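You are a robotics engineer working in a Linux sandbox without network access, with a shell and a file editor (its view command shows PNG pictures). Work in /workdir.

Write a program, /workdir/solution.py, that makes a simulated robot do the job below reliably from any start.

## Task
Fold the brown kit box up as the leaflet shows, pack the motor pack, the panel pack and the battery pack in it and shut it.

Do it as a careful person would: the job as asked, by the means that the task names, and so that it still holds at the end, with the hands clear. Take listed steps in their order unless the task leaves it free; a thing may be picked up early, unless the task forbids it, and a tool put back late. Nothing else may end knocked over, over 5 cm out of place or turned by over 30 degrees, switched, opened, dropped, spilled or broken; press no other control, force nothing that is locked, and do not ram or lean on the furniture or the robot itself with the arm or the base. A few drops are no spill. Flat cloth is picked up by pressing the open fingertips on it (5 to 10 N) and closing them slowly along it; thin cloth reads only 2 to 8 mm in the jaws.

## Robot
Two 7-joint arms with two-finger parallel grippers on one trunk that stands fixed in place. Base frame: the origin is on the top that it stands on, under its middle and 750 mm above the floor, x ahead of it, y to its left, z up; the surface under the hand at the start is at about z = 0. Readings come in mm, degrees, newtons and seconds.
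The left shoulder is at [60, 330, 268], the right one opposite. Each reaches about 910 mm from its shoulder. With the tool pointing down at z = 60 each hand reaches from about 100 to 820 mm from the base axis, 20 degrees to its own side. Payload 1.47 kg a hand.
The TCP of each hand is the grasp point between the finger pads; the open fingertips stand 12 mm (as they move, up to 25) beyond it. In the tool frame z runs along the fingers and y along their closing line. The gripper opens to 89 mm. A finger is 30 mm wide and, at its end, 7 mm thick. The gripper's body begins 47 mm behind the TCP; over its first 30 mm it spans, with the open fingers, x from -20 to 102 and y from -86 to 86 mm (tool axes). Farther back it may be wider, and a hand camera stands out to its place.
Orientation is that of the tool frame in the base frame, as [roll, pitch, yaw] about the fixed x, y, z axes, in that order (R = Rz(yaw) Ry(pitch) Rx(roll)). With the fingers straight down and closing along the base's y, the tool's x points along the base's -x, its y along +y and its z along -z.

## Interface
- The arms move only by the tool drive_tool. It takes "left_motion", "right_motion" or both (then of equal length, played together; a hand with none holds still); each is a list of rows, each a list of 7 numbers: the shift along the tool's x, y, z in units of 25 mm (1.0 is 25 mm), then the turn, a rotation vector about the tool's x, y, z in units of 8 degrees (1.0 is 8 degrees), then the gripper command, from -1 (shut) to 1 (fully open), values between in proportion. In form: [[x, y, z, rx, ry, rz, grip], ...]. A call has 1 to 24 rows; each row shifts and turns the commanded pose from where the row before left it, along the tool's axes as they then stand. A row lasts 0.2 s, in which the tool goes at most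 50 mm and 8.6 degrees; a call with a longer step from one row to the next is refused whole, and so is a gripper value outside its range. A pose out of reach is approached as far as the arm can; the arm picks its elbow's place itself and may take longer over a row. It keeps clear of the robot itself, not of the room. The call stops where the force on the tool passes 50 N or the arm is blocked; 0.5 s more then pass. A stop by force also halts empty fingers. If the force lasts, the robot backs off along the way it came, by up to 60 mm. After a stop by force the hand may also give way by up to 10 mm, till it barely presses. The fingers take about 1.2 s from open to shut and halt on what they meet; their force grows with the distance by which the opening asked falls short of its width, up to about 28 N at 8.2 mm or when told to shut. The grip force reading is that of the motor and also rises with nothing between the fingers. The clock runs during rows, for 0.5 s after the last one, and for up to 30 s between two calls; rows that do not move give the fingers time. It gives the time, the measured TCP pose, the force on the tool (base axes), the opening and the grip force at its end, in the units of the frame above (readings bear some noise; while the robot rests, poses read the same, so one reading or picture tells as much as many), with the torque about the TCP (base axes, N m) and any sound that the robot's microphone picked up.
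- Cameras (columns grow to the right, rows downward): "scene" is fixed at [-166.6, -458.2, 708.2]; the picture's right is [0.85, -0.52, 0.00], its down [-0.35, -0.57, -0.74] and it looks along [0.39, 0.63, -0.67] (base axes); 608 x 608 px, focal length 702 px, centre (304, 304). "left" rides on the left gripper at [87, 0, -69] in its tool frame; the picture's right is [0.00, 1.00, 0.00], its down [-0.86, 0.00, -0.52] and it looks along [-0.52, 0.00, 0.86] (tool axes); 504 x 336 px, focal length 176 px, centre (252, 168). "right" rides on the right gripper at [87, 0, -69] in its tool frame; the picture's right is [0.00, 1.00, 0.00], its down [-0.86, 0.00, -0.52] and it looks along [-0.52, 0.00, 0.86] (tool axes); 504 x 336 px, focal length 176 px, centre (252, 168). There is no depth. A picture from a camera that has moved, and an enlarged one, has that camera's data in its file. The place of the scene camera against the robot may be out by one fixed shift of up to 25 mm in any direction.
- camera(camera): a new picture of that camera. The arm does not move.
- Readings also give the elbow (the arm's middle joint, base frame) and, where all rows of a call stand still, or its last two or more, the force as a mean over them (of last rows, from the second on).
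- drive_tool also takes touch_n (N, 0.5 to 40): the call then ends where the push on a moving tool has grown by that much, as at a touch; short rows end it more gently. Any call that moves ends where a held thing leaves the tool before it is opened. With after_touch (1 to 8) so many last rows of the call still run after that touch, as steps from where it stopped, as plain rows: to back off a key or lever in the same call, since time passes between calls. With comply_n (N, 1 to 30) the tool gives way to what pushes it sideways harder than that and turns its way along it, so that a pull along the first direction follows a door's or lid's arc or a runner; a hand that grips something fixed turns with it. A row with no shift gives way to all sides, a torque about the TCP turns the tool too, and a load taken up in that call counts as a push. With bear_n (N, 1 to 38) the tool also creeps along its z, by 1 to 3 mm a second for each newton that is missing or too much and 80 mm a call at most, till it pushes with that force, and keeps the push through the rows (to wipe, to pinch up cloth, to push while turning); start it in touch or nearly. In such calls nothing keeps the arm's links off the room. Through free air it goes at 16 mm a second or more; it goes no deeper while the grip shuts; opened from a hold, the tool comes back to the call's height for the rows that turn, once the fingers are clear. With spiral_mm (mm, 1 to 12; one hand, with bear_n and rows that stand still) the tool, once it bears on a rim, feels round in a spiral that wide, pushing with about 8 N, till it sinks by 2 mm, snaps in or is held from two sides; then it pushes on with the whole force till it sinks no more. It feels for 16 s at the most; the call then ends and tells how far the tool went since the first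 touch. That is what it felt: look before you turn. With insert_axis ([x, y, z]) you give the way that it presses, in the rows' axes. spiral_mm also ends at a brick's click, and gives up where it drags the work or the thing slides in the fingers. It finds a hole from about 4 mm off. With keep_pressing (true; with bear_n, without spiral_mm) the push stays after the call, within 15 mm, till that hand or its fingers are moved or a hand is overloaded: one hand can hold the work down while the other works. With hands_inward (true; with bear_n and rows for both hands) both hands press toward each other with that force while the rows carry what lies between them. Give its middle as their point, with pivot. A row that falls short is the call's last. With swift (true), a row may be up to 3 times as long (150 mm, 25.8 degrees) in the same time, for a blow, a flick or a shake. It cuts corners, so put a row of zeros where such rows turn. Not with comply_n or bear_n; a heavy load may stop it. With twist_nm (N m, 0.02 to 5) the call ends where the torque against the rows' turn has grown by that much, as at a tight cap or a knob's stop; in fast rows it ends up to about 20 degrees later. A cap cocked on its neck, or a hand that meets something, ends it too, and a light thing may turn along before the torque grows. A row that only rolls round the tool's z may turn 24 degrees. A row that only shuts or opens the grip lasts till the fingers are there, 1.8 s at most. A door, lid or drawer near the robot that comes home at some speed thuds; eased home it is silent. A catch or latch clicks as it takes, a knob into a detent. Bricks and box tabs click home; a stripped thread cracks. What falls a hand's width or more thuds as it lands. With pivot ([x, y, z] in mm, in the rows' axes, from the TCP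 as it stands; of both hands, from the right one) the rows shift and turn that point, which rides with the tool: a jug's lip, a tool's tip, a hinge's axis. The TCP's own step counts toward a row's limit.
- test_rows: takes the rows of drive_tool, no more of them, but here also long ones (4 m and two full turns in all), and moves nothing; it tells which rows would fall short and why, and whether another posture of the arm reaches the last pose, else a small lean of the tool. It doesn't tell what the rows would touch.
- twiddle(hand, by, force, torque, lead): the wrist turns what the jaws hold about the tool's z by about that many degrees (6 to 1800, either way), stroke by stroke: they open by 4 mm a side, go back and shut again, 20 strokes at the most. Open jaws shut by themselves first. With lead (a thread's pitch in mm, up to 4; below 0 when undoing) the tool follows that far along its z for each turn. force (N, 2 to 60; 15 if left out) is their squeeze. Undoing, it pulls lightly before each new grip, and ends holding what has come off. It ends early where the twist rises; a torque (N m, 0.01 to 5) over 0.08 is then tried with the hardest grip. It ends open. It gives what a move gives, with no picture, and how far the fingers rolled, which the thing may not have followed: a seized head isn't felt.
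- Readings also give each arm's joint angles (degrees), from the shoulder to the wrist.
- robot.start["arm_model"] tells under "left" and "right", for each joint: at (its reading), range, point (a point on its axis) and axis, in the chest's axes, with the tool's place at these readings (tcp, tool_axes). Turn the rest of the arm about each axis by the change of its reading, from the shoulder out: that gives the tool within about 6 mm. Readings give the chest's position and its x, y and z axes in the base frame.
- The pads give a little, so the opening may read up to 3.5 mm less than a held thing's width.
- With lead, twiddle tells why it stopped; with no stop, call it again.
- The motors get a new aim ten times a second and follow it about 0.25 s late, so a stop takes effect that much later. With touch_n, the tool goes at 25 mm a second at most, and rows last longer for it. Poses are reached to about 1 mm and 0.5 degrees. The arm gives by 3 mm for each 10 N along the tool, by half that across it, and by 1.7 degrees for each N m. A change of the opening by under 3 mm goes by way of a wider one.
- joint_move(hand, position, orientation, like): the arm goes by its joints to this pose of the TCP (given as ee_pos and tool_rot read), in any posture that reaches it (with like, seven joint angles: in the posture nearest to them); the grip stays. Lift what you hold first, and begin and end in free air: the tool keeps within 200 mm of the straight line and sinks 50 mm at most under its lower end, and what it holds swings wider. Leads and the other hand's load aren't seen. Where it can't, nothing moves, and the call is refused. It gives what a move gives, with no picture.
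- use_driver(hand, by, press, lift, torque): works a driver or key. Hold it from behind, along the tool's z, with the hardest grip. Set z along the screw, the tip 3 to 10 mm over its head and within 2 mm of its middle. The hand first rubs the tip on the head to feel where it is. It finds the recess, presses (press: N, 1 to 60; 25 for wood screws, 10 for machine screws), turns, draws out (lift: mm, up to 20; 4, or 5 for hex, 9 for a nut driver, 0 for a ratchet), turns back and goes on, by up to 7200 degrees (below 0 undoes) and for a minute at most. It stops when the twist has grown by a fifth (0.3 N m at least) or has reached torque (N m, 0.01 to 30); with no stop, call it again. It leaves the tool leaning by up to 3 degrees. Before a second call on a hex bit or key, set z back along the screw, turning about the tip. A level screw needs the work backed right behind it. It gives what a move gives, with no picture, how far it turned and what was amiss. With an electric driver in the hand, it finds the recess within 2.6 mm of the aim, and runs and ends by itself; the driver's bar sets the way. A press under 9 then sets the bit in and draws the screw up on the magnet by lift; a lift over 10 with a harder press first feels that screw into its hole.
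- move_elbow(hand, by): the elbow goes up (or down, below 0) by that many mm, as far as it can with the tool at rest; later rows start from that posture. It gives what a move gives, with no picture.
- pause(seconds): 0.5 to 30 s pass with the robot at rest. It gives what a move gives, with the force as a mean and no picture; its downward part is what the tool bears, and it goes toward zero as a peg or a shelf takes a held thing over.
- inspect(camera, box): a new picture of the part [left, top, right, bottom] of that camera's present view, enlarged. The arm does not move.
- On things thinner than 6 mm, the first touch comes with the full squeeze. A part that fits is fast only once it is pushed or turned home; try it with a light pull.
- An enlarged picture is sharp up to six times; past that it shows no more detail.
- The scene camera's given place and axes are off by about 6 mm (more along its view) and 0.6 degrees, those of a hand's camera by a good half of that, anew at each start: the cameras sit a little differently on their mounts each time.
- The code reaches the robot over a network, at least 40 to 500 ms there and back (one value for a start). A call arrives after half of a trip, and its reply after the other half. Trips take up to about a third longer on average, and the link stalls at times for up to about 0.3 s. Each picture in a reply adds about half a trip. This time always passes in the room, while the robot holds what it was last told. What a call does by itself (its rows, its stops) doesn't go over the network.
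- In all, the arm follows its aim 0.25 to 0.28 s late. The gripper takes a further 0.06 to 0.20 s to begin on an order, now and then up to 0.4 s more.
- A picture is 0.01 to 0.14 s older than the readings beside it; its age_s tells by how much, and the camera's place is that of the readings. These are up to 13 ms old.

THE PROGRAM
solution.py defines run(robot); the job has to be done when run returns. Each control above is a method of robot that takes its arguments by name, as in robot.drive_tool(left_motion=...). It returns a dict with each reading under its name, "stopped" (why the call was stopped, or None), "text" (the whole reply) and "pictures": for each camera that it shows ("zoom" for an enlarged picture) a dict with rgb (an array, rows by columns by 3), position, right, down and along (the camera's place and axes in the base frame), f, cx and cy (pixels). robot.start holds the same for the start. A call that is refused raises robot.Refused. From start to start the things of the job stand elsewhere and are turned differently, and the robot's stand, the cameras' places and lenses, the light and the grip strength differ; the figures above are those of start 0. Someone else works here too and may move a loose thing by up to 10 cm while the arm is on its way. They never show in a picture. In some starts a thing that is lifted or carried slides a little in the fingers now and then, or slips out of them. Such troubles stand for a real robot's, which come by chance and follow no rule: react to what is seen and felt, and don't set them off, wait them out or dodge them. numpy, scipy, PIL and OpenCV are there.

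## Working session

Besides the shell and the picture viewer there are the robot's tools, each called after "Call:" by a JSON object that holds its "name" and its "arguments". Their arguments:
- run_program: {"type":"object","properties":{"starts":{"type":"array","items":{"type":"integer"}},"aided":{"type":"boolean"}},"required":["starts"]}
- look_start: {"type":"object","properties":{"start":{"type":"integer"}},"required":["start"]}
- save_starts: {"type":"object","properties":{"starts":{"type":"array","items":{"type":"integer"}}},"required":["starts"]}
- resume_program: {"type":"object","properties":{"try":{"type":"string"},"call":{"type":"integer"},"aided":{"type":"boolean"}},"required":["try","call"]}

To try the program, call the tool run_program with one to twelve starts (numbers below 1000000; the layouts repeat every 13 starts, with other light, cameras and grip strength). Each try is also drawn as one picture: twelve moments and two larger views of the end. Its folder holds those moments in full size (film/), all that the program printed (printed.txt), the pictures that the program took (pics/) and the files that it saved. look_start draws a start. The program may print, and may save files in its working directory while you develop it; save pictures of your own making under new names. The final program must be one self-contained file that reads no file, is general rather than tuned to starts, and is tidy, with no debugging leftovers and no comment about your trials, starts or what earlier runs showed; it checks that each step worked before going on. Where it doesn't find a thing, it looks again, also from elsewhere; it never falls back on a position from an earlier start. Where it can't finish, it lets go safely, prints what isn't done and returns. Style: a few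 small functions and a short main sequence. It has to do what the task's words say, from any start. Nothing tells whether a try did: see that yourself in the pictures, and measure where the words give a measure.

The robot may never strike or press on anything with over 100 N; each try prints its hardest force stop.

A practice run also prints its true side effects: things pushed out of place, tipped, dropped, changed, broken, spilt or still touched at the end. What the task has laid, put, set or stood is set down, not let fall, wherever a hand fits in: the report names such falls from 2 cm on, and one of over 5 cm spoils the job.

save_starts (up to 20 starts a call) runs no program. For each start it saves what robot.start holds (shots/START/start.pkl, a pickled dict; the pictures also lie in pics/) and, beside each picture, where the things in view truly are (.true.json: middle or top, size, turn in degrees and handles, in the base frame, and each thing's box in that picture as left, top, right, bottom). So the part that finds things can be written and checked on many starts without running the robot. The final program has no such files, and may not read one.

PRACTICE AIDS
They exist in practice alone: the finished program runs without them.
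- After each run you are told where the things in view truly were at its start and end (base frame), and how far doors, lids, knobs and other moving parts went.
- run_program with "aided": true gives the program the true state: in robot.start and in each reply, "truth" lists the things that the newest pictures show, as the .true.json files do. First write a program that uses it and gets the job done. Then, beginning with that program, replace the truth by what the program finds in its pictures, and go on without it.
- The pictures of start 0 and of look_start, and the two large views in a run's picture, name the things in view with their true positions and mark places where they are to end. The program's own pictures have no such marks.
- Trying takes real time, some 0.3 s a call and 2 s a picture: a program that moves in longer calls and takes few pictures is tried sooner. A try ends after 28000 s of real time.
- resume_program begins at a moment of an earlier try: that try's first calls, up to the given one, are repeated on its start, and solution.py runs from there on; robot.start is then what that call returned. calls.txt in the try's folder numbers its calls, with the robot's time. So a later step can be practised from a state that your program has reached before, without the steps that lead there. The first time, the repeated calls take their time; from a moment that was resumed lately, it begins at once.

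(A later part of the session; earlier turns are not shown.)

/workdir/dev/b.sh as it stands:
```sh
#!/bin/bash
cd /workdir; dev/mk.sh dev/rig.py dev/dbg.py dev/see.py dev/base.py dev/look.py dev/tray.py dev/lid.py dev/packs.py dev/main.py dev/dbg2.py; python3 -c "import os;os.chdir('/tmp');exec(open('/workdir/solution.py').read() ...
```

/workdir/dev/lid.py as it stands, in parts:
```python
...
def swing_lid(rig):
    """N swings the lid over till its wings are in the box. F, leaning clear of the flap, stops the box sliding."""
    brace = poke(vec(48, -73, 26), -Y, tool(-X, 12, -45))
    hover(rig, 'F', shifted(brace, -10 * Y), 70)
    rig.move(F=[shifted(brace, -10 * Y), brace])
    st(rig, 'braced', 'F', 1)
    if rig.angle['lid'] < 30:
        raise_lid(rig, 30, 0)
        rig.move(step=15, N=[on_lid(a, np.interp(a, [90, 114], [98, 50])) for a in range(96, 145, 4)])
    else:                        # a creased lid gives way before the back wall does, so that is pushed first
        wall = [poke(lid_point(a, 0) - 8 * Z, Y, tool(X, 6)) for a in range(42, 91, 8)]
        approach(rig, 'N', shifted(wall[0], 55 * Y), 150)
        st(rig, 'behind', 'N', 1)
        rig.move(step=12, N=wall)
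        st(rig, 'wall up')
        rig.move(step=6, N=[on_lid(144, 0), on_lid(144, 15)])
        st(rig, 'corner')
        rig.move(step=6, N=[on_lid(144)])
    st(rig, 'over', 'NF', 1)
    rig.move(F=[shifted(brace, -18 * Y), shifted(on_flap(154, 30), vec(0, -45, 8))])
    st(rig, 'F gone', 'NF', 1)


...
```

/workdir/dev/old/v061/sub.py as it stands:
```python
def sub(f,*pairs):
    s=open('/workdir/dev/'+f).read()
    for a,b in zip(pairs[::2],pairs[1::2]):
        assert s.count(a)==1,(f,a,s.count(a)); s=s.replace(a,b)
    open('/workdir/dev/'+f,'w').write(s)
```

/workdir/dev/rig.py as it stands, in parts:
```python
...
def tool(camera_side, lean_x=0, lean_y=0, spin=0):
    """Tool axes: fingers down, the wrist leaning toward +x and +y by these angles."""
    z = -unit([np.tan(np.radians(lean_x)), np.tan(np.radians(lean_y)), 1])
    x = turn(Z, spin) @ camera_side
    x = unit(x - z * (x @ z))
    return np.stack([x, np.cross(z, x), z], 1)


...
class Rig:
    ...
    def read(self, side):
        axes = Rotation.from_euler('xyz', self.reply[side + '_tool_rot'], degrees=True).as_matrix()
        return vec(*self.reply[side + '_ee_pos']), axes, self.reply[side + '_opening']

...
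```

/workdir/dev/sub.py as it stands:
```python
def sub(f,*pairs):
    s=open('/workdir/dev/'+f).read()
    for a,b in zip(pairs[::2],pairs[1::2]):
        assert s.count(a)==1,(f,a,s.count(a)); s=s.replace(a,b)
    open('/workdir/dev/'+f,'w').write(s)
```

Call:
{"name": "run_program", "arguments": {"starts": [0,8], "aided": true}}

```text
start 0: the program ran to its end; ended at 99 s after 51 calls; force stops 0; side effects: none; picture: runs/066_start0/film.png
truly, at the start (base frame, mm): brown kit box middle [163.0, 152.0, 2.0], turned 0.0 degrees; motor pack middle [318.0, -121.0, 22.0], turned 127.0 degrees; brown kit box inside top [163.0, 154.0, 3.0], turned 0.0 degrees; panel pack middle [252.0, -162.0, 17.0], turned 118.0 degrees; box leaflet middle [420.0, 187.0, 133.0], turned -88.0 degrees; pack board middle [252.0, -162.0, 4.0], turned 122.0 degrees; brown kit box right front ear middle [284.0, 56.0, 2.0], turned to -0.0 degrees (shut 90.0, open 0.0); brown kit box right side middle [284.0, 153.0, 2.0], turned to 0.0 degrees (shut 90.0, open 0.0); brown kit box right back ear middle [283.0, 248.0, 2.0], turned to 0.0 degrees (shut 90.0, open 0.0); brown kit box inner wall middle [164.0, 2.0, 2.0], turned to 0.0 degrees (shut 90.0, open 0.0); brown kit box wall top middle [164.0, 29.0, 2.0], turned to -0.0 degrees (shut 90.0, open 0.0); brown kit box right lid wing middle [272.0, 342.0, 2.0], turned to 0.0 degrees (shut 90.0, open 0.0); brown kit box front wall middle [164.0, 57.0, 2.0], turned to -0.0 degrees (shut 90.0, open 0.0)
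truly, at the end (base frame, mm): brown kit box middle [163.0, 152.0, 2.0], turned 0.0 degrees; motor pack middle [318.0, -121.0, 22.0], turned 127.0 degrees; brown kit box inside top [163.0, 154.0, 3.0], turned 0.0 degrees; panel pack middle [252.0, -162.0, 17.0], turned 118.0 degrees; battery pack middle [186.0, -203.0, 18.0], turned 130.0 degrees; brown kit box front wall middle [164.0, 57.0, 2.0], turned to -0.0 degrees (shut 90.0, open 0.0); brown kit box wall top middle [164.0, 29.0, 2.0], turned to -0.0 degrees (shut 90.0, open 0.0); brown kit box inner wall middle [164.0, 2.0, 2.0], turned to 0.0 degrees (shut 90.0, open 0.0); brown kit box right front ear middle [284.0, 56.0, 2.0], turned to -0.0 degrees (shut 90.0, open 0.0); brown kit box right side middle [284.0, 153.0, 2.0], turned to 0.0 degrees (shut 90.0, open 0.0); brown kit box left front ear middle [43.0, 54.0, 2.0], turned to -0.0 degrees (shut 90.0, open 0.0); brown kit box left side middle [42.0, 151.0, 2.0], turned to 0.0 degrees (shut 90.0, open 0.0); brown kit box back wall middle [162.0, 248.0, 2.0], turned to -0.0 degrees (shut 90.0, open 0.0); box leaflet middle [420.0, 187.0, 133.0], turned -88.0 degrees; brown kit box right back ear middle [283.0, 248.0, 2.0], turned to 0.0 degrees (shut 90.0, open 0.0); brown kit box left back ear middle [42.0, 247.0, 2.0], turned to 0.0 degrees (shut 90.0, open 0.0)
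truly, parts that move: brown kit box right front ear turns from 90 (shut) to 0 (open) degrees: -0 at the start, -0 to -0 on the way, -0 at the end; brown kit box right side turns from 90 (shut) to 0 (open) degrees: 0 at the start, 0 to 0 on the way, 0 at the end; brown kit box right back ear turns from 90 (shut) to 0 (open) degrees: 0 at the start, 0 to 0 on the way, 0 at the end; brown kit box inner wall turns from 90 (shut) to 0 (open) degrees: 0 at the start, 0 to 0 on the way, 0 at the end; brown kit box wall top turns from 90 (shut) to 0 (open) degrees: -0 at the start, -0 to -0 on the way, -0 at the end; brown kit box right lid wing turns from 90 (shut) to 0 (open) degrees: 0 at the start, 0 to 0 on the way, 0 at the end; brown kit box front wall turns from 90 (shut) to 0 (open) degrees: -0 at the start, -0 to -0 on the way, -0 at the end; brown kit box lid turns from 90 (shut) to 0 (open) degrees: 0 at the start, 0 to 0 on the way, 0 at the end
0

start 8: the program ran to its end; ended at 103 s after 51 calls; force stops 0; side effects: none; picture: runs/066_start8/film.png
truly, at the start (base frame, mm): brown kit box middle [151.0, -144.0, 2.0], turned -176.0 degrees; motor pack middle [200.0, 269.0, 22.0], turned -178.0 degrees; brown kit box inside top [151.0, -146.0, 3.0], turned -176.0 degrees; panel pack middle [195.0, 191.0, 17.0], turned 173.0 degrees; battery pack middle [191.0, 114.0, 18.0], turned -175.0 degrees; brown kit box left side middle [271.0, -137.0, 2.0], turned to 0.0 degrees (shut 90.0, open 0.0); brown kit box left back ear middle [277.0, -232.0, 2.0], turned to 0.0 degrees (shut 90.0, open 0.0); brown kit box left front ear middle [265.0, -40.0, 2.0], turned to -0.0 degrees (shut 90.0, open 0.0); brown kit box left lid wing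 middle [273.0, -326.0, 2.0], turned to 0.0 degrees (shut 90.0, open 0.0); brown kit box back wall middle [157.0, -240.0, 2.0], turned to -0.0 degrees (shut 90.0, open 0.0); brown kit box front wall middle [145.0, -49.0, 2.0], turned to -0.0 degrees (shut 90.0, open 0.0); brown kit box lid middle [162.0, -330.0, 2.0], turned to 0.0 degrees (shut 90.0, open 0.0); brown kit box wall top middle [143.0, -21.0, 2.0], turned to -0.0 degrees (shut 90.0, open 0.0); brown kit box inner wall middle [142.0, 5.0, 2.0], turned to 0.0 degrees (shut 90.0, open 0.0); pack board middle [195.0, 191.0, 4.0], turned 177.0 degrees; brown kit box lid flap middle [168.0, -416.0, 2.0], turned to 0.0 degrees (shut 90.0, open 0.0)
truly, at the end (base frame, mm): brown kit box middle [151.0, -144.0, 2.0], turned -176.0 degrees; motor pack middle [200.0, 269.0, 22.0], turned -178.0 degrees; brown kit box inside top [151.0, -146.0, 3.0], turned -176.0 degrees; panel pack middle [195.0, 191.0, 17.0], turned 173.0 degrees; battery pack middle [191.0, 114.0, 18.0], turned -175.0 degrees; brown kit box front wall middle [145.0, -49.0, 2.0], turned to -0.0 degrees (shut 90.0, open 0.0); brown kit box wall top middle [143.0, -21.0, 2.0], turned to -0.0 degrees (shut 90.0, open 0.0); brown kit box left front ear middle [265.0, -40.0, 2.0], turned to -0.0 degrees (shut 90.0, open 0.0); brown kit box inner wall middle [142.0, 5.0, 2.0], turned to 0.0 degrees (shut 90.0, open 0.0); brown kit box left side middle [271.0, -137.0, 2.0], turned to 0.0 degrees (shut 90.0, open 0.0); brown kit box right front ear middle [25.0, -54.0, 2.0], turned to -0.0 degrees (shut 90.0, open 0.0); brown kit box back wall middle [157.0, -240.0, 2.0], turned to -0.0 degrees (shut 90.0, open 0.0); brown kit box right side middle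 [31.0, -152.0, 2.0], turned to 0.0 degrees (shut 90.0, open 0.0); brown kit box left back ear middle [277.0, -232.0, 2.0], turned to 0.0 degrees (shut 90.0, open 0.0); brown kit box right back ear middle [37.0, -247.0, 2.0], turned to 0.0 degrees (shut 90.0, open 0.0); brown kit box left lid wing middle [273.0, -326.0, 2.0], turned to 0.0 degrees (shut 90.0, open 0.0)
truly, parts that move: brown kit box left side turns from 90 (shut) to 0 (open) degrees: 0 at the start, 0 to 0 on the way, 0 at the end; brown kit box left back ear turns from 90 (shut) to 0 (open) degrees: 0 at the start, 0 to 0 on the way, 0 at the end; brown kit box left front ear turns from 90 (shut) to 0 (open) degrees: -0 at the start, -0 to -0 on the way, -0 at the end; brown kit box left lid wing turns from 90 (shut) to 0 (open) degrees: 0 at the start, 0 to 0 on the way, 0 at the end; brown kit box back wall turns from 90 (shut) to 0 (open) degrees: -0 at the start, -0 to -0 on the way, -0 at the end; brown kit box front wall turns from 90 (shut) to 0 (open) degrees: -0 at the start, -0 to -0 on the way, -0 at the end; brown kit box lid turns from 90 (shut) to 0 (open) degrees: 0 at the start, 0 to 0 on the way, 0 at the end; brown kit box wall top turns from 90 (shut) to 0 (open) degrees: -0 at the start, -0 to -0 on the way, -0 at the end
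8
```

```bash
cd /workdir; sed -n '/-----/,$p' runs/066_start0/log.txt | sed 's/ box\[.*//; s/  */ /g; s/ F\[-\?[0-9] -\?[0-9] -\?[0-9]\]//g' | grep -v '^1[56]' | cut -c1-210; grep -c TROUBLE runs/066_start8/log.txt
```

```text
-----
braced 25s F[ 43.9 -95.4 38.7] e[0. 0. 0.] o0 j[ 124 -47 -105 174 -1 -10 -170] 
behind 29s N[ 54.5 257.4 106.2] e[0. 0. 0.] o0 j[ 49 -54 -46 169 -34 72 37] 
upright 34s N[ 51.5 80.9 172.4] e[0. 0. 0.] F[ 1 0 -1] o0 F[ 43.8 -95.6 38.7] e[-0.1 -0.2 0. ] o0 
over 38s N[53.3 49. 99.7] e[0. 0. 0.] o0 j[ 79 -36 -46 172 -10 26 45] F[ 43.7 -95.6 38.7] e[-0.2 -0.2 0. ] F[ 0 1 -1] o0 j[ 124 -47 -105 174 -1 -10 -170] 
F gone 39s N[ 53.6 48.6 100.5] e[ 0.3 -0.4 0.8] o0 j[ 79 -36 -46 172 -10 26 45] F[ 45. -131.6 134.8] e[0. 0. 0.] o0 j[ 74 -47 -38 174 -20 31 -122] 
F off 50s N[52.7 34.2 82.8] e[ 0. 0.1 -0.1] o0 F[ 44.8 -123.3 109.5] e[0. 0. 0.] o0 
-----
braced 66s F[ 42.9 -95.5 38.8] e[0. 0. 0.] o0 j[ 124 -47 -108 174 -11 -10 -163] 
behind 70s N[ 51. 172.2 47.6] e[0. 0. 0.] o0 j[ 64 -33 -45 174 -32 42 52] 
wall up 73s N[52.5 80.8 67.4] e[0. 0. 0.] o0 F[ 42.9 -95.4 38.8] e[0. 0.1 0. ] o0 
corner 75s N[52.7 77.1 78.6] e[0. 0. 0.] o0 F[ 42.9 -95.5 38.8] e[0. 0. 0.] F[ 0 0 -1] o0 
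over 77s N[ 52.7 46.4 100. ] e[0. 0. 0.] o0 j[ 83 -37 -50 171 -16 26 50] F[ 42.9 -95.5 38.8] e[0. 0. 0.] o0 j[ 124 -47 -108 174 -11 -10 -163] 
F gone 79s N[ 52.1 46.8 100.7] e[-0.6 0.4 0.7] o0 j[ 82 -38 -50 171 -16 26 50] F[ 45.9 -132.7 135.1] e[0. 0. 0.] F[ 0 0 -1] o0 j[ 78 -50 -44 174 -29 33 -117] 
F off 90s N[52.2 34.8 82.1] e[0.2 0. 0. ] F[ 0 -1 0] o0 F[ 45. -123. 110.4] e[0. 0. 0.] o0 
0
```

```bash
cd /workdir; python3 - <<'E'
exec(open('dev/sub.py').read())
sub('lid.py','tool(-X, 12, -45)','tool(-X, 20, -45)')
E
dev/b.sh
```

```text
(no output)
```

Call:
{"name": "run_program", "arguments": {"starts": [52,53,54,55,56,57,58,59,60,61,62,64], "aided": true}}

```text
start 52: the program ran to its end; ended at 439 s after 263 calls; force stops 0; side effects: none; picture: runs/067_start52/film.png
truly, at the start (base frame, mm): brown kit box middle [163.0, 152.0, 2.0], turned 0.0 degrees; motor pack middle [318.0, -121.0, 22.0], turned 127.0 degrees; brown kit box inside top [163.0, 154.0, 3.0], turned 0.0 degrees; panel pack middle [252.0, -162.0, 17.0], turned 118.0 degrees; battery pack middle [186.0, -203.0, 18.0], turned 130.0 degrees; box leaflet middle [420.0, 187.0, 133.0], turned -88.0 degrees; brown kit box right side middle [284.0, 153.0, 2.0], turned to 0.0 degrees (shut 90.0, open 0.0); brown kit box right back ear middle [283.0, 248.0, 2.0], turned to 0.0 degrees (shut 90.0, open 0.0); brown kit box right front ear middle [284.0, 56.0, 2.0], turned to -0.0 degrees (shut 90.0, open 0.0); pack board middle [252.0, -162.0, 4.0], turned 122.0 degrees; brown kit box right lid wing middle [272.0, 342.0, 2.0], turned to 0.0 degrees (shut 90.0, open 0.0); brown kit box back wall middle [162.0, 248.0, 2.0], turned to -0.0 degrees (shut 90.0, open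 0.0); brown kit box front wall middle [164.0, 57.0, 2.0], turned to -0.0 degrees (shut 90.0, open 0.0); brown kit box wall top middle [164.0, 29.0, 2.0], turned to -0.0 degrees (shut 90.0, open 0.0); brown kit box inner wall middle [164.0, 2.0, 2.0], turned to 0.0 degrees (shut 90.0, open 0.0); brown kit box lid middle [162.0, 339.0, 2.0], turned to 0.0 degrees (shut 90.0, open 0.0)
truly, at the end (base frame, mm): brown kit box middle [186.0, 157.0, 2.0], turned 6.0 degrees; motor pack middle [318.0, -121.0, 22.0], turned 127.0 degrees; brown kit box inside top [186.0, 158.0, 3.0], turned 6.0 degrees; panel pack middle [252.0, -162.0, 17.0], turned 118.0 degrees; battery pack middle [186.0, -203.0, 18.0], turned 130.0 degrees; brown kit box left front ear middle [118.0, 74.0, 34.0], turned to 77.4 degrees (shut 90.0, open 0.0); brown kit box right front ear middle [270.0, 90.0, 32.0], turned to 75.3 degrees (shut 90.0, open 0.0); brown kit box front wall middle [197.0, 62.0, 2.0], turned to -0.0 degrees (shut 90.0, open 0.0); brown kit box wall top middle [200.0, 34.0, 2.0], turned to 0.8 degrees (shut 90.0, open 0.0); brown kit box inner wall middle [203.0, 8.0, 2.0], turned to 1.1 degrees (shut 90.0, open 0.0); brown kit box left side middle [83.0, 145.0, 24.0], turned to 71.0 degrees (shut 90.0, open 0.0); brown kit box right side middle [288.0, 168.0, 25.0], turned to 75.2 degrees (shut 90.0, open 0.0); brown kit box left back ear middle [66.0, 238.0, 22.0], turned to -13.6 degrees (shut 90.0, open 0.0); brown kit box back wall middle [175.0, 252.0, 2.0], turned to 0.0 degrees (shut 90.0, open 0.0); box leaflet middle [420.0, 187.0, 133.0], turned -88.0 degrees; brown kit box right back ear middle [282.0, 263.0, 24.0], turned to -9.6 degrees (shut 90.0, open 0.0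)
truly, parts that move: brown kit box right side turns from 90 (shut) to 0 (open) degrees: 0 at the start, 0 to 144.9 on the way, 75.2 at the end; brown kit box right back ear turns from 90 (shut) to 0 (open) degrees: 0 at the start, -21.1 to 0 on the way, -9.6 at the end; brown kit box right front ear turns from 90 (shut) to 0 (open) degrees: -0 at the start, -21.2 to 147.3 on the way, 75.3 at the end; brown kit box right lid wing turns from 90 (shut) to 0 (open) degrees: 0 at the start, 0 to 0 on the way, 0 at the end; brown kit box back wall turns from 90 (shut) to 0 (open) degrees: -0 at the start, -0 to 0.3 on the way, 0 at the end; brown kit box front wall turns from 90 (shut) to 0 (open) degrees: -0 at the start, -0.1 to 0.9 on the way, -0 at the end; brown kit box wall top turns from 90 (shut) to 0 (open) degrees: -0 at the start, -0 to 1.3 on the way, 0.8 at the end; brown kit box inner wall turns from 90 (shut) to 0 (open) degrees: 0 at the start, 0 to 1.5 on the way, 1.1 at the end
0
front_wall: the jaws missed the card
front_wall: the jaws missed the card
front_wall: the jaws missed the card
front_wall: the jaws missed the card
Stopped: front_wall did not work. Not done: front wall, roll wall, back ears, clear the way, near wing, far wing, fold flap, back wall, pack box, shut lid

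start 53: the program ran to its end; ended at 974 s after 618 calls; force stops 1, the hardest at 52 N; side effects: none; picture: runs/067_start53/film.png
truly, at the start (base frame, mm): brown kit box middle [180.0, 150.0, 2.0], turned -16.0 degrees; motor pack middle [270.0, -349.0, 22.0], turned 22.0 degrees; brown kit box inside top [180.0, 152.0, 3.0], turned -16.0 degrees; panel pack middle [247.0, -274.0, 17.0], turned 13.0 degrees; battery pack middle [223.0, -200.0, 18.0], turned 25.0 degrees; box leaflet middle [515.0, -29.0, 133.0], turned -108.0 degrees; brown kit box right side middle [296.0, 117.0, 2.0], turned to 0.0 degrees (shut 90.0, open 0.0); brown kit box right front ear middle [268.0, 23.0, 2.0], turned to -0.0 degrees (shut 90.0, open 0.0); pack board middle [247.0, -274.0, 4.0], turned 17.0 degrees; brown kit box right back ear middle [322.0, 208.0, 2.0], turned to 0.0 degrees (shut 90.0, open 0.0); brown kit box front wall middle [153.0, 58.0, 2.0], turned to -0.0 degrees (shut 90.0, open 0.0); brown kit box wall top middle [145.0, 32.0, 2.0], turned to -0.0 degrees (shut 90.0, open 0.0); brown kit box inner wall middle [138.0, 6.0, 2.0], turned to 0.0 degrees (shut 90.0, open 0.0); brown kit box right lid wing middle [339.0, 301.0, 2.0], turned to 0.0 degrees (shut 90.0, open 0.0); brown kit box back wall middle [207.0, 242.0, 2.0], turned to -0.0 degrees (shut 90.0, open 0.0)
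truly, at the end (base frame, mm): brown kit box middle [192.0, 41.0, 2.0], turned -5.0 degrees; motor pack middle [141.0, 5.0, 17.0], turned 0.0 degrees; brown kit box inside top [192.0, 42.0, 3.0], turned -5.0 degrees; panel pack middle [221.0, 9.0, 12.0], turned -2.0 degrees; battery pack middle [140.0, 41.0, 13.0], turned 0.0 degrees; brown kit box lid flap middle [198.0, 114.0, 184.0], turned to 45.6 degrees (shut 90.0, open 0.0); brown kit box lid middle [200.0, 135.0, 106.0], turned to 43.7 degrees (shut 90.0, open 0.0); brown kit box left lid wing middle [107.0, 125.0, 107.0], turned to 89.3 degrees (shut 90.0, open 0.0); brown kit box right lid wing middle [291.0, 109.0, 107.0], turned to 87.4 degrees (shut 90.0, open 0.0); brown kit box wall top middle [187.0, -28.0, 50.0], turned to 82.2 degrees (shut 90.0, open 0.0); brown kit box left back ear middle [128.0, 114.0, 26.0], turned to 91.4 degrees (shut 90.0, open 0.0); brown kit box back wall middle [199.0, 127.0, 20.0], turned to 51.7 degrees (shut 90.0, open 0.0); brown kit box inner wall middle [187.0, -24.0, 27.0], turned to 96.9 degrees (shut 90.0, open 0.0); brown kit box right back ear middle [268.0, 101.0, 26.0], turned to 93.0 degrees (shut 90.0, open 0.0); brown kit box left side middle [96.0, 48.0, 26.0], turned to 88.8 degrees (shut 90.0, open 0.0); brown kit box front wall middle [186.0, -31.0, 26.0], turned to 89.4 degrees (shut 90.0, open 0.0)
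truly, parts that move: brown kit box right side turns from 90 (shut) to 0 (open) degrees: 0 at the start, 0 to 146.8 on the way, 88.8 at the end; brown kit box right front ear turns from 90 (shut) to 0 (open) degrees: -0 at the start, -26.3 to 147.3 on the way, 89.6 at the end; brown kit box right back ear turns from 90 (shut) to 0 (open) degrees: 0 at the start, -26.3 to 172 on the way, 93 at the end; brown kit box front wall turns from 90 (shut) to 0 (open) degrees: -0 at the start, -0.2 to 90.6 on the way, 89.4 at the end; brown kit box wall top turns from 90 (shut) to 0 (open) degrees: -0 at the start, -0 to 87.4 on the way, 82.2 at the end; brown kit box inner wall turns from 90 (shut) to 0 (open) degrees: 0 at the start, 0 to 109 on the way, 96.9 at the end; brown kit box right lid wing turns from 90 (shut) to 0 (open) degrees: 0 at the start, 0 to 172 on the way, 87.4 at the end; brown kit box back wall turns from 90 (shut) to 0 (open) degrees: -0 at the start, -0.7 to 92.4 on the way, 51.7 at the end
1
shut_lid: the lid springs open
shut_lid: the box has been moved
shut_lid: the box has been moved
shut_lid: stopped in row 6 (left hand): the force on the tool passed its limit at 52 N (the readings are from after the stop); the commanded pose is now the measured one
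Stopped: shut_lid did not work. Not done: shut lid

start 54: the program ran to its end; ended at 954 s after 578 calls; force stops 0; side effects: none; picture: runs/067_start54/film.png
truly, at the start (base frame, mm): brown kit box middle [164.0, -140.0, 2.0], turned -11.0 degrees; motor pack middle [84.0, -575.0, 22.0], turned -52.0 degrees; brown kit box inside top [164.0, -139.0, 3.0], turned -11.0 degrees; panel pack middle [150.0, -532.0, 17.0], turned -61.0 degrees; battery pack middle [215.0, -489.0, 18.0], turned -49.0 degrees; box leaflet middle [462.0, -190.0, 133.0], turned -106.0 degrees; brown kit box right back ear middle [301.0, -71.0, 2.0], turned to 0.0 degrees (shut 90.0, open 0.0); brown kit box right lid wing middle [309.0, 23.0, 2.0], turned to 0.0 degrees (shut 90.0, open 0.0); brown kit box right side middle [282.0, -164.0, 2.0], turned to 0.0 degrees (shut 90.0, open 0.0); brown kit box lid middle [201.0, 42.0, 2.0], turned to 0.0 degrees (shut 90.0, open 0.0); brown kit box back wall middle [183.0, -47.0, 2.0], turned to -0.0 degrees (shut 90.0, open 0.0); brown kit box right front ear middle [262.0, -260.0, 2.0], turned to -0.0 degrees (shut 90.0, open 0.0); brown kit box lid flap middle [218.0, 126.0, 2.0], turned to 0.0 degrees (shut 90.0, open 0.0); pack board middle [150.0, -532.0, 4.0], turned -57.0 degrees; yellow t-shirt middle [101.0, -1023.0, 36.0]; brown kit box front wall middle [145.0, -234.0, 2.0], turned to -0.0 degrees (shut 90.0, open 0.0)
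truly, at the end (base frame, mm): brown kit box inside top [186.0, 50.0, 3.0], turned -2.0 degrees; brown kit box lid middle [186.0, 55.0, 47.0], turned to 94.5 degrees (shut 90.0, open 0.0); brown kit box wall top middle [184.0, -20.0, 50.0], turned to 81.2 degrees (shut 90.0, open 0.0); brown kit box back wall middle [188.0, 121.0, 26.0], turned to 87.5 degrees (shut 90.0, open 0.0); brown kit box lid flap middle [184.0, -12.0, 25.0], turned to 85.2 degrees (shut 90.0, open 0.0); brown kit box inner wall middle [184.0, -17.0, 27.0], turned to 97.9 degrees (shut 90.0, open 0.0); brown kit box left lid wing middle [95.0, 55.0, 29.0], turned to 91.9 degrees (shut 90.0, open 0.0); brown kit box right lid wing middle [278.0, 50.0, 29.0], turned to 91.3 degrees (shut 90.0, open 0.0); brown kit box front wall middle [184.0, -24.0, 26.0], turned to 89.5 degrees (shut 90.0, open 0.0); brown kit box left side middle [89.0, 51.0, 26.0], turned to 89.6 degrees (shut 90.0, open 0.0); brown kit box right side middle [283.0, 45.0, 26.0], turned to 89.9 degrees (shut 90.0, open 0.0); box leaflet middle [462.0, -190.0, 133.0], turned -106.0 degrees
truly, parts that move: brown kit box right back ear turns from 90 (shut) to 0 (open) degrees: 0 at the start, -25.4 to 172 on the way, 89.4 at the end; brown kit box right lid wing turns from 90 (shut) to 0 (open) degrees: 0 at the start, 0 to 172 on the way, 91.3 at the end; brown kit box right side turns from 90 (shut) to 0 (open) degrees: 0 at the start, 0 to 146.4 on the way, 89.9 at the end; brown kit box lid turns from 90 (shut) to 0 (open) degrees: 0 at the start, -1.4 to 94.5 on the way, 94.5 at the end; brown kit box back wall turns from 90 (shut) to 0 (open) degrees: -0 at the start, -0.8 to 90.6 on the way, 87.5 at the end; brown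 kit box right front ear turns from 90 (shut) to 0 (open) degrees: -0 at the start, -25.4 to 151.3 on the way, 89.6 at the end; brown kit box lid flap turns from 90 (shut) to 0 (open) degrees: 0 at the start, 0 to 114 on the way, 85.2 at the end; brown kit box front wall turns from 90 (shut) to 0 (open) degrees: -0 at the start, -0.2 to 90.6 on the way, 89.5 at the end
2
far_wing: the edge slipped off the pad

start 55: the program ran to its end; ended at 875 s after 496 calls; force stops 0; side effects: none; picture: runs/067_start55/film.png
truly, at the start (base frame, mm): brown kit box middle [174.0, 145.0, 2.0], turned -12.0 degrees; motor pack middle [197.0, -169.0, 22.0], turned -63.0 degrees; brown kit box inside top [174.0, 147.0, 3.0], turned -12.0 degrees; panel pack middle [270.0, -140.0, 17.0], turned -72.0 degrees; battery pack middle [342.0, -111.0, 18.0], turned -60.0 degrees; box leaflet middle [473.0, 211.0, 133.0], turned -81.0 degrees; pack board middle [270.0, -140.0, 4.0], turned -68.0 degrees; brown kit box right back ear middle [312.0, 213.0, 2.0], turned to 0.0 degrees (shut 90.0, open 0.0); brown kit box right side middle [292.0, 120.0, 2.0], turned to 0.0 degrees (shut 90.0, open 0.0); brown kit box right lid wing middle [321.0, 307.0, 2.0], turned to 0.0 degrees (shut 90.0, open 0.0); brown kit box right front ear middle [272.0, 25.0, 2.0], turned to -0.0 degrees (shut 90.0, open 0.0); brown kit box back wall middle [194.0, 239.0, 2.0], turned to -0.0 degrees (shut 90.0, open 0.0); brown kit box lid middle [213.0, 327.0, 2.0], turned to 0.0 degrees (shut 90.0, open 0.0); brown kit box front wall middle [154.0, 52.0, 2.0], turned to -0.0 degrees (shut 90.0, open 0.0); brown kit box inner wall middle [143.0, -2.0, 2.0], turned to 0.0 degrees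 (shut 90.0, open 0.0); brown kit box wall top middle [148.0, 25.0, 2.0], turned to -0.0 degrees (shut 90.0, open 0.0)
truly, at the end (base frame, mm): brown kit box middle [168.0, -20.0, 6.0], turned -3.0 degrees; motor pack middle [197.0, -169.0, 22.0], turned -63.0 degrees; brown kit box inside top [168.0, -18.0, 8.0], turned -3.0 degrees; panel pack middle [269.0, -140.0, 17.0], turned -72.0 degrees; battery pack middle [342.0, -111.0, 18.0], turned -60.0 degrees; brown kit box lid flap middle [181.0, 213.0, 104.0], turned to 43.6 degrees (shut 90.0, open 0.0); brown kit box left lid wing middle [86.0, 151.0, 64.0], turned to 94.0 degrees (shut 90.0, open 0.0); brown kit box lid middle [177.0, 153.0, 47.0], turned to 23.4 degrees (shut 90.0, open 0.0); brown kit box right lid wing middle [267.0, 141.0, 64.0], turned to 94.9 degrees (shut 90.0, open 0.0); brown kit box left back ear middle [102.0, 51.0, 26.0], turned to 94.5 degrees (shut 90.0, open 0.0); brown kit box right back ear middle [241.0, 44.0, 26.0], turned to 93.9 degrees (shut 90.0, open 0.0); brown kit box back wall middle [173.0, 75.0, 6.0], turned to 14.3 degrees (shut 90.0, open 0.0); brown kit box wall top middle [164.0, -85.0, 59.0], turned to 84.4 degrees (shut 90.0, open 0.0); brown kit box left side middle [71.0, -13.0, 30.0], turned to 89.1 degrees (shut 90.0, open 0.0); brown kit box right side middle [264.0, -24.0, 30.0], turned to 89.6 degrees (shut 90.0, open 0.0); brown kit box inner wall middle [164.0, -83.0, 36.0], turned to 94.7 degrees (shut 90.0, open 0.0)
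truly, parts that move: brown kit box right back ear turns from 90 (shut) to 0 (open) degrees: 0 at the start, -25.3 to 172 on the way, 93.9 at the end; brown kit box right side turns from 90 (shut) to 0 (open) degrees: 0 at the start, 0 to 146.3 on the way, 89.6 at the end; brown kit box right lid wing turns from 90 (shut) to 0 (open) degrees: 0 at the start, 0 to 172 on the way, 94.9 at the end; brown kit box right front ear turns from 90 (shut) to 0 (open) degrees: -0 at the start, -25.3 to 147.1 on the way, 89.6 at the end; brown kit box back wall turns from 90 (shut) to 0 (open) degrees: -0 at the start, -0.2 to 55.3 on the way, 14.3 at the end; brown kit box lid turns from 90 (shut) to 0 (open) degrees: 0 at the start, -2.1 to 62.4 on the way, 23.4 at the end; brown kit box front wall turns from 90 (shut) to 0 (open) degrees: -0 at the start, -0.2 to 90.6 on the way, 89.4 at the end; brown kit box inner wall turns from 90 (shut) to 0 (open) degrees: 0 at the start, 0 to 121.9 on the way, 94.7 at the end
3
Stopped: back_wall did not work. Not done: back wall, pack box, shut lid

start 56: the program ran to its end; ended at 1065 s after 659 calls; force stops 2, the hardest at 56 N; side effects: none; picture: runs/067_start56/film.png
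truly, at the start (base frame, mm): brown kit box middle [152.0, -148.0, 2.0], turned -22.0 degrees; motor pack middle [215.0, -491.0, 22.0], turned 106.0 degrees; brown kit box inside top [153.0, -147.0, 3.0], turned -22.0 degrees; panel pack middle [138.0, -506.0, 17.0], turned 97.0 degrees; battery pack middle [61.0, -521.0, 18.0], turned 109.0 degrees; box leaflet middle [482.0, -149.0, 133.0], turned -84.0 degrees; brown kit box right lid wing middle [325.0, -13.0, 2.0], turned to 0.0 degrees (shut 90.0, open 0.0); brown kit box right back ear middle [300.0, -105.0, 2.0], turned to 0.0 degrees (shut 90.0, open 0.0); brown kit box lid middle [222.0, 25.0, 2.0], turned to 0.0 degrees (shut 90.0, open 0.0); brown kit box right side middle [264.0, -193.0, 2.0], turned to 0.0 degrees (shut 90.0, open 0.0); brown kit box lid flap middle [254.0, 105.0, 2.0], turned to 0.0 degrees (shut 90.0, open 0.0); yellow t-shirt middle [101.0, -923.0, 36.0]; brown kit box back wall middle [188.0, -59.0, 2.0], turned to -0.0 degrees (shut 90.0, open 0.0); pack board middle [138.0, -506.0, 4.0], turned 101.0 degrees; blue tray middle [195.0, -935.0, 20.0], turned -90.0 degrees; brown kit box right front ear middle [228.0, -283.0, 2.0], turned to -0.0 degrees (shut 90.0, open 0.0)
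truly, at the end (base frame, mm): brown kit box middle [193.0, 47.0, 2.0], turned -6.0 degrees; motor pack middle [144.0, 9.0, 17.0], turned 174.0 degrees; brown kit box inside top [193.0, 48.0, 3.0], turned -6.0 degrees; panel pack middle [223.0, 7.0, 12.0], turned 174.0 degrees; battery pack middle [145.0, 45.0, 13.0], turned 174.0 degrees; brown kit box lid flap middle [201.0, 120.0, 180.0], turned to 61.6 degrees (shut 90.0, open 0.0); brown kit box lid middle [203.0, 143.0, 106.0], turned to 42.6 degrees (shut 90.0, open 0.0); brown kit box left lid wing middle [110.0, 134.0, 107.0], turned to 92.5 degrees (shut 90.0, open 0.0); brown kit box right lid wing middle [292.0, 115.0, 107.0], turned to 90.2 degrees (shut 90.0, open 0.0); brown kit box wall top middle [186.0, -22.0, 50.0], turned to 76.0 degrees (shut 90.0, open 0.0); brown kit box left back ear middle [130.0, 121.0, 26.0], turned to 91.1 degrees (shut 90.0, open 0.0); brown kit box inner wall middle [186.0, -18.0, 28.0], turned to 102.9 degrees (shut 90.0, open 0.0); brown kit box back wall middle [202.0, 133.0, 20.0], turned to 51.4 degrees (shut 90.0, open 0.0); brown kit box left side middle [96.0, 57.0, 26.0], turned to 88.5 degrees (shut 90.0, open 0.0); brown kit box front wall middle [185.0, -25.0, 26.0], turned to 89.6 degrees (shut 90.0, open 0.0); brown kit box right back ear middle [269.0, 105.0, 26.0], turned to 94.4 degrees (shut 90.0, open 0.0)
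truly, parts that move: brown kit box right lid wing turns from 90 (shut) to 0 (open) degrees: 0 at the start, 0 to 172 on the way, 90.2 at the end; brown kit box right back ear turns from 90 (shut) to 0 (open) degrees: 0 at the start, -28.3 to 172 on the way, 94.4 at the end; brown kit box lid turns from 90 (shut) to 0 (open) degrees: 0 at the start, -1.3 to 84.2 on the way, 42.6 at the end; brown kit box right side turns from 90 (shut) to 0 (open) degrees: 0 at the start, 0 to 147.7 on the way, 88.5 at the end; brown kit box lid flap turns from 90 (shut) to 0 (open) degrees: 0 at the start, 0 to 118.7 on the way, 61.6 at the end; brown kit box back wall turns from 90 (shut) to 0 (open) degrees: -0 at the start, -0.8 to 92.5 on the way, 51.4 at the end; brown kit box right front ear turns from 90 (shut) to 0 (open) degrees: -0 at the start, -28.3 to 148.4 on the way, 89.7 at the end; brown kit box wall top turns from 90 (shut) to 0 (open) degrees: -0 at the start, -0 to 83.2 on the way, 76 at the end
4
shut_lid: the lid springs open
shut_lid: stopped in row 6 (left hand): the force on the tool passed its limit at 56 N (the readings are from after the stop); the commanded pose is now the measured one
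shut_lid: the box has been moved
shut_lid: stopped in row 6 (left hand): the force on the tool passed its limit at 55 N (the readings are from after the stop); the commanded pose is now the measured one
Stopped: shut_lid did not work. Not done: shut lid

start 57: the program ran to its end; ended at 897 s after 531 calls; force stops 0; side effects: none; picture: runs/067_start57/film.png
truly, at the start (base frame, mm): brown kit box middle [175.0, 171.0, 2.0], turned -4.0 degrees; motor pack middle [196.0, -201.0, 22.0], turned 89.0 degrees; brown kit box inside top [175.0, 172.0, 3.0], turned -4.0 degrees; panel pack middle [118.0, -193.0, 17.0], turned 80.0 degrees; battery pack middle [40.0, -186.0, 18.0], turned 92.0 degrees; box leaflet middle [442.0, 124.0, 133.0], turned -88.0 degrees; brown kit box right side middle [295.0, 162.0, 2.0], turned to 0.0 degrees (shut 90.0, open 0.0); brown kit box right front ear middle [288.0, 64.0, 2.0], turned to -0.0 degrees (shut 90.0, open 0.0); brown kit box right back ear middle [302.0, 257.0, 2.0], turned to 0.0 degrees (shut 90.0, open 0.0); brown kit box right lid wing middle [299.0, 351.0, 2.0], turned to 0.0 degrees (shut 90.0, open 0.0); brown kit box front wall middle [168.0, 75.0, 2.0], turned to -0.0 degrees (shut 90.0, open 0.0); brown kit box wall top middle [166.0, 48.0, 2.0], turned to -0.0 degrees (shut 90.0, open 0.0); brown kit box inner wall middle [164.0, 21.0, 2.0], turned to 0.0 degrees (shut 90.0, open 0.0); brown kit box back wall middle [182.0, 266.0, 2.0], turned to -0.0 degrees (shut 90.0, open 0.0); brown kit box lid middle [189.0, 356.0, 2.0], turned to 0.0 degrees (shut 90.0, open 0.0); pack board middle [118.0, -193.0, 4.0], turned 84.0 degrees
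truly, at the end (base frame, mm): brown kit box inside top [183.0, 44.0, 3.0], turned -1.0 degrees; brown kit box lid middle [183.0, 49.0, 48.0], turned to 94.0 degrees (shut 90.0, open 0.0); brown kit box wall top middle [182.0, -26.0, 50.0], turned to 87.9 degrees (shut 90.0, open 0.0); brown kit box back wall middle [184.0, 115.0, 26.0], turned to 87.5 degrees (shut 90.0, open 0.0); brown kit box lid flap middle [182.0, -18.0, 26.0], turned to 85.7 degrees (shut 90.0, open 0.0); brown kit box right lid wing middle [273.0, 46.0, 30.0], turned to 94.7 degrees (shut 90.0, open 0.0); brown kit box left lid wing middle [92.0, 48.0, 30.0], turned to 93.7 degrees (shut 90.0, open 0.0); brown kit box inner wall middle [182.0, -22.0, 26.0], turned to 91.3 degrees (shut 90.0, open 0.0); brown kit box front wall middle [182.0, -29.0, 26.0], turned to 89.4 degrees (shut 90.0, open 0.0); brown kit box right side middle [280.0, 41.0, 26.0], turned to 89.6 degrees (shut 90.0, open 0.0); brown kit box left side middle [86.0, 44.0, 26.0], turned to 89.5 degrees (shut 90.0, open 0.0); box leaflet middle [442.0, 124.0, 133.0], turned -88.0 degrees; pack board middle [118.0, -193.0, 4.0], turned 84.0 degrees
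truly, parts that move: brown kit box right side turns from 90 (shut) to 0 (open) degrees: 0 at the start, 0 to 146 on the way, 89.6 at the end; brown kit box right front ear turns from 90 (shut) to 0 (open) degrees: -0 at the start, -24.5 to 150.7 on the way, 89.6 at the end; brown kit box right back ear turns from 90 (shut) to 0 (open) degrees: 0 at the start, -24.5 to 172 on the way, 89.4 at the end; brown kit box right lid wing turns from 90 (shut) to 0 (open) degrees: 0 at the start, 0 to 172 on the way, 94.7 at the end; brown kit box front wall turns from 90 (shut) to 0 (open) degrees: -0 at the start, -0.2 to 90.6 on the way, 89.4 at the end; brown kit box wall top turns from 90 (shut) to 0 (open) degrees: -0 at the start, -0.3 to 96.3 on the way, 87.9 at the end; brown kit box inner wall turns from 90 (shut) to 0 (open) degrees: 0 at the start, 0 to 109.2 on the way, 91.3 at the end; brown kit box back wall turns from 90 (shut) to 0 (open) degrees: -0 at the start, -0.2 to 90.6 on the way, 87.5 at the end
5
front_wall: the jaws missed the card

start 58: the program ran to its end; ended at 925 s after 582 calls; force stops 0; side effects: none; picture: runs/067_start58/film.png
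truly, at the start (base frame, mm): brown kit box middle [120.0, 182.0, 2.0], turned 175.0 degrees; motor pack middle [173.0, 520.0, 22.0], turned 51.0 degrees; brown kit box inside top [120.0, 181.0, 3.0], turned 175.0 degrees; panel pack middle [117.0, 574.0, 17.0], turned 42.0 degrees; battery pack middle [62.0, 629.0, 18.0], turned 54.0 degrees; pack board middle [117.0, 574.0, 4.0], turned 46.0 degrees; brown kit box left back ear middle [233.0, 78.0, 2.0], turned to 0.0 degrees (shut 90.0, open 0.0); brown kit box left lid wing middle [215.0, -15.0, 2.0], turned to 0.0 degrees (shut 90.0, open 0.0); brown kit box left side middle [241.0, 172.0, 2.0], turned to 0.0 degrees (shut 90.0, open 0.0); yellow t-shirt middle [149.0, 973.0, 36.0]; blue tray middle [55.0, 985.0, 20.0], turned 90.0 degrees; brown kit box left front ear middle [248.0, 270.0, 2.0], turned to -0.0 degrees (shut 90.0, open 0.0); brown kit box back wall middle [112.0, 87.0, 2.0], turned to -0.0 degrees (shut 90.0, open 0.0); brown kit box lid middle [105.0, -3.0, 2.0], turned to 0.0 degrees (shut 90.0, open 0.0)
truly, at the end (base frame, mm): brown kit box inside top [187.0, -48.0, 3.0], turned -179.0 degrees; brown kit box lid middle [187.0, -53.0, 47.0], turned to 94.8 degrees (shut 90.0, open 0.0); brown kit box wall top middle [186.0, 22.0, 50.0], turned to 87.9 degrees (shut 90.0, open 0.0); brown kit box back wall middle [188.0, -119.0, 26.0], turned to 87.5 degrees (shut 90.0, open 0.0); brown kit box inner wall middle [186.0, 18.0, 26.0], turned to 91.3 degrees (shut 90.0, open 0.0); brown kit box left back ear middle [258.0, -114.0, 26.0], turned to 89.4 degrees (shut 90.0, open 0.0); brown kit box left lid wing middle [278.0, -50.0, 29.0], turned to 93.6 degrees (shut 90.0, open 0.0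); brown kit box front wall middle [186.0, 26.0, 26.0], turned to 89.4 degrees (shut 90.0, open 0.0); brown kit box right side middle [90.0, -48.0, 26.0], turned to 89.6 degrees (shut 90.0, open 0.0); brown kit box left side middle [284.0, -45.0, 26.0], turned to 89.6 degrees (shut 90.0, open 0.0)
truly, parts that move: brown kit box left back ear turns from 90 (shut) to 0 (open) degrees: 0 at the start, -22.9 to 172 on the way, 89.4 at the end; brown kit box left lid wing turns from 90 (shut) to 0 (open) degrees: 0 at the start, 0 to 172 on the way, 93.6 at the end; brown kit box left side turns from 90 (shut) to 0 (open) degrees: 0 at the start, 0 to 145.5 on the way, 89.6 at the end; brown kit box left front ear turns from 90 (shut) to 0 (open) degrees: -0 at the start, -23 to 147.8 on the way, 89.6 at the end; brown kit box back wall turns from 90 (shut) to 0 (open) degrees: -0 at the start, -0.2 to 90.6 on the way, 87.5 at the end; brown kit box lid turns from 90 (shut) to 0 (open) degrees: 0 at the start, -1.5 to 94.8 on the way, 94.8 at the end; brown kit box inner wall turns from 90 (shut) to 0 (open) degrees: 0 at the start, 0 to 109.4 on the way, 91.3 at the end; brown kit box wall top turns from 90 (shut) to 0 (open) degrees: -0 at the start, -0 to 93.6 on the way, 87.9 at the end
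6
far_wing: the edge slipped off the pad

start 59: the program ran to its end; ended at 677 s after 407 calls; force stops 1, the hardest at 50 N; side effects: none; picture: runs/067_start59/film.png
truly, at the start (base frame, mm): brown kit box middle [70.0, -152.0, 2.0], turned -177.0 degrees; brown kit box inside top [70.0, -153.0, 3.0], turned -177.0 degrees; brown kit box left front ear middle [185.0, -47.0, 2.0], turned to -0.0 degrees (shut 90.0, open 0.0); pack board middle [139.0, 178.0, 4.0], turned 100.0 degrees; brown kit box left side middle [191.0, -145.0, 2.0], turned to 0.0 degrees (shut 90.0, open 0.0)
truly, at the end (base frame, mm): brown kit box middle [168.0, 23.0, 2.0], turned 178.0 degrees; motor pack middle [216.0, 192.0, 22.0], turned 105.0 degrees; brown kit box inside top [168.0, 21.0, 3.0], turned 178.0 degrees; panel pack middle [139.0, 178.0, 17.0], turned 96.0 degrees; battery pack middle [62.0, 164.0, 18.0], turned 108.0 degrees; brown kit box left back ear middle [236.0, -46.0, 26.0], turned to 93.5 degrees (shut 90.0, open 0.0); brown kit box right back ear middle [96.0, -41.0, 26.0], turned to 94.7 degrees (shut 90.0, open 0.0); brown kit box back wall middle [165.0, -73.0, 2.0], turned to -0.0 degrees (shut 90.0, open 0.0); brown kit box wall top middle [170.0, 91.0, 50.0], turned to 89.2 degrees (shut 90.0, open 0.0); brown kit box left side middle [265.0, 20.0, 26.0], turned to 89.8 degrees (shut 90.0, open 0.0); brown kit box right side middle [71.0, 25.0, 26.0], turned to 89.5 degrees (shut 90.0, open 0.0); brown kit box lid middle [163.0, -163.0, 2.0], turned to 0.0 degrees (shut 90.0, open 0.0); brown kit box right lid wing middle [72.0, -164.0, 20.0], turned to 93.6 degrees (shut 90.0, open 0.0); brown kit box inner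 wall middle [170.0, 87.0, 26.0], turned to 89.9 degrees (shut 90.0, open 0.0); brown kit box front wall middle [170.0, 95.0, 26.0], turned to 89.4 degrees (shut 90.0, open 0.0); brown kit box left lid wing middle [273.0, -169.0, 2.0], turned to 0.1 degrees (shut 90.0, open 0.0)
truly, parts that move: brown kit box left front ear turns from 90 (shut) to 0 (open) degrees: -0 at the start, -23.7 to 145.5 on the way, 89.6 at the end; brown kit box left side turns from 90 (shut) to 0 (open) degrees: 0 at the start, 0 to 145.8 on the way, 89.8 at the end; brown kit box left lid wing turns from 90 (shut) to 0 (open) degrees: 0 at the start, 0 to 3.7 on the way, 0.1 at the end; brown kit box left back ear turns from 90 (shut) to 0 (open) degrees: 0 at the start, -23.6 to 172 on the way, 93.5 at the end; brown kit box lid turns from 90 (shut) to 0 (open) degrees: 0 at the start, -0.2 to 0.2 on the way, 0 at the end; brown kit box lid flap turns from 90 (shut) to 0 (open) degrees: 0 at the start, 0 to 0.2 on the way, 0.2 at the end; brown kit box back wall turns from 90 (shut) to 0 (open) degrees: -0 at the start, -0.2 to 2 on the way, -0 at the end; brown kit box front wall turns from 90 (shut) to 0 (open) degrees: -0 at the start, -0.2 to 90.6 on the way, 89.4 at the end
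7
far_wing: the edge slipped off the pad
far_wing: the edge slipped off the pad
far_wing: stopped in row 2 (right hand): the force on the tool passed its limit at 50 N (the readings are from after the stop); the commanded pose is now the measured one
far_wing: the edge slipped off the pad
Stopped: far_wing did not work. Not done: far wing, fold flap, back wall, pack box, shut lid

start 60: the program ran to its end; ended at 782 s after 533 calls; force stops 0; side effects: none; picture: runs/067_start60/film.png
truly, at the start (base frame, mm): brown kit box middle [151.0, -144.0, 2.0], turned -176.0 degrees; motor pack middle [200.0, 269.0, 22.0], turned -178.0 degrees; brown kit box inside top [151.0, -146.0, 3.0], turned -176.0 degrees; panel pack middle [195.0, 191.0, 17.0], turned 173.0 degrees; battery pack middle [191.0, 114.0, 18.0], turned -175.0 degrees; brown kit box left front ear middle [265.0, -40.0, 2.0], turned to -0.0 degrees (shut 90.0, open 0.0); brown kit box left side middle [271.0, -137.0, 2.0], turned to 0.0 degrees (shut 90.0, open 0.0); brown kit box left back ear middle [277.0, -232.0, 2.0], turned to 0.0 degrees (shut 90.0, open 0.0); pack board middle [195.0, 191.0, 4.0], turned 177.0 degrees; brown kit box front wall middle [145.0, -49.0, 2.0], turned to -0.0 degrees (shut 90.0, open 0.0); brown kit box wall top middle [143.0, -21.0, 2.0], turned to -0.0 degrees (shut 90.0, open 0.0); brown kit box inner wall middle [142.0, 5.0, 2.0], turned to 0.0 degrees (shut 90.0, open 0.0); brown kit box left lid wing middle [273.0, -326.0, 2.0], turned to 0.0 degrees (shut 90.0, open 0.0); brown kit box back wall middle [157.0, -240.0, 2.0], turned to -0.0 degrees (shut 90.0, open 0.0); brown kit box lid middle [162.0, -330.0, 2.0], turned to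 0.0 degrees (shut 90.0, open 0.0)
truly, at the end (base frame, mm): brown kit box inside top [189.0, -45.0, 3.0], turned -178.0 degrees; brown kit box lid middle [189.0, -50.0, 47.0], turned to 94.6 degrees (shut 90.0, open 0.0); brown kit box wall top middle [186.0, 25.0, 50.0], turned to 81.6 degrees (shut 90.0, open 0.0); brown kit box back wall middle [192.0, -116.0, 26.0], turned to 87.6 degrees (shut 90.0, open 0.0); brown kit box left lid wing middle [279.0, -44.0, 29.0], turned to 93.6 degrees (shut 90.0, open 0.0); brown kit box inner wall middle [186.0, 21.0, 27.0], turned to 97.5 degrees (shut 90.0, open 0.0); brown kit box front wall middle [185.0, 28.0, 26.0], turned to 89.5 degrees (shut 90.0, open 0.0); brown kit box left side middle [285.0, -39.0, 26.0], turned to 89.7 degrees (shut 90.0, open 0.0); brown kit box right side middle [92.0, -48.0, 26.0], turned to 89.6 degrees (shut 90.0, open 0.0); pack board middle [195.0, 191.0, 4.0], turned 177.0 degrees; box leaflet middle [-204.0, -48.0, 133.0], turned 102.0 degrees
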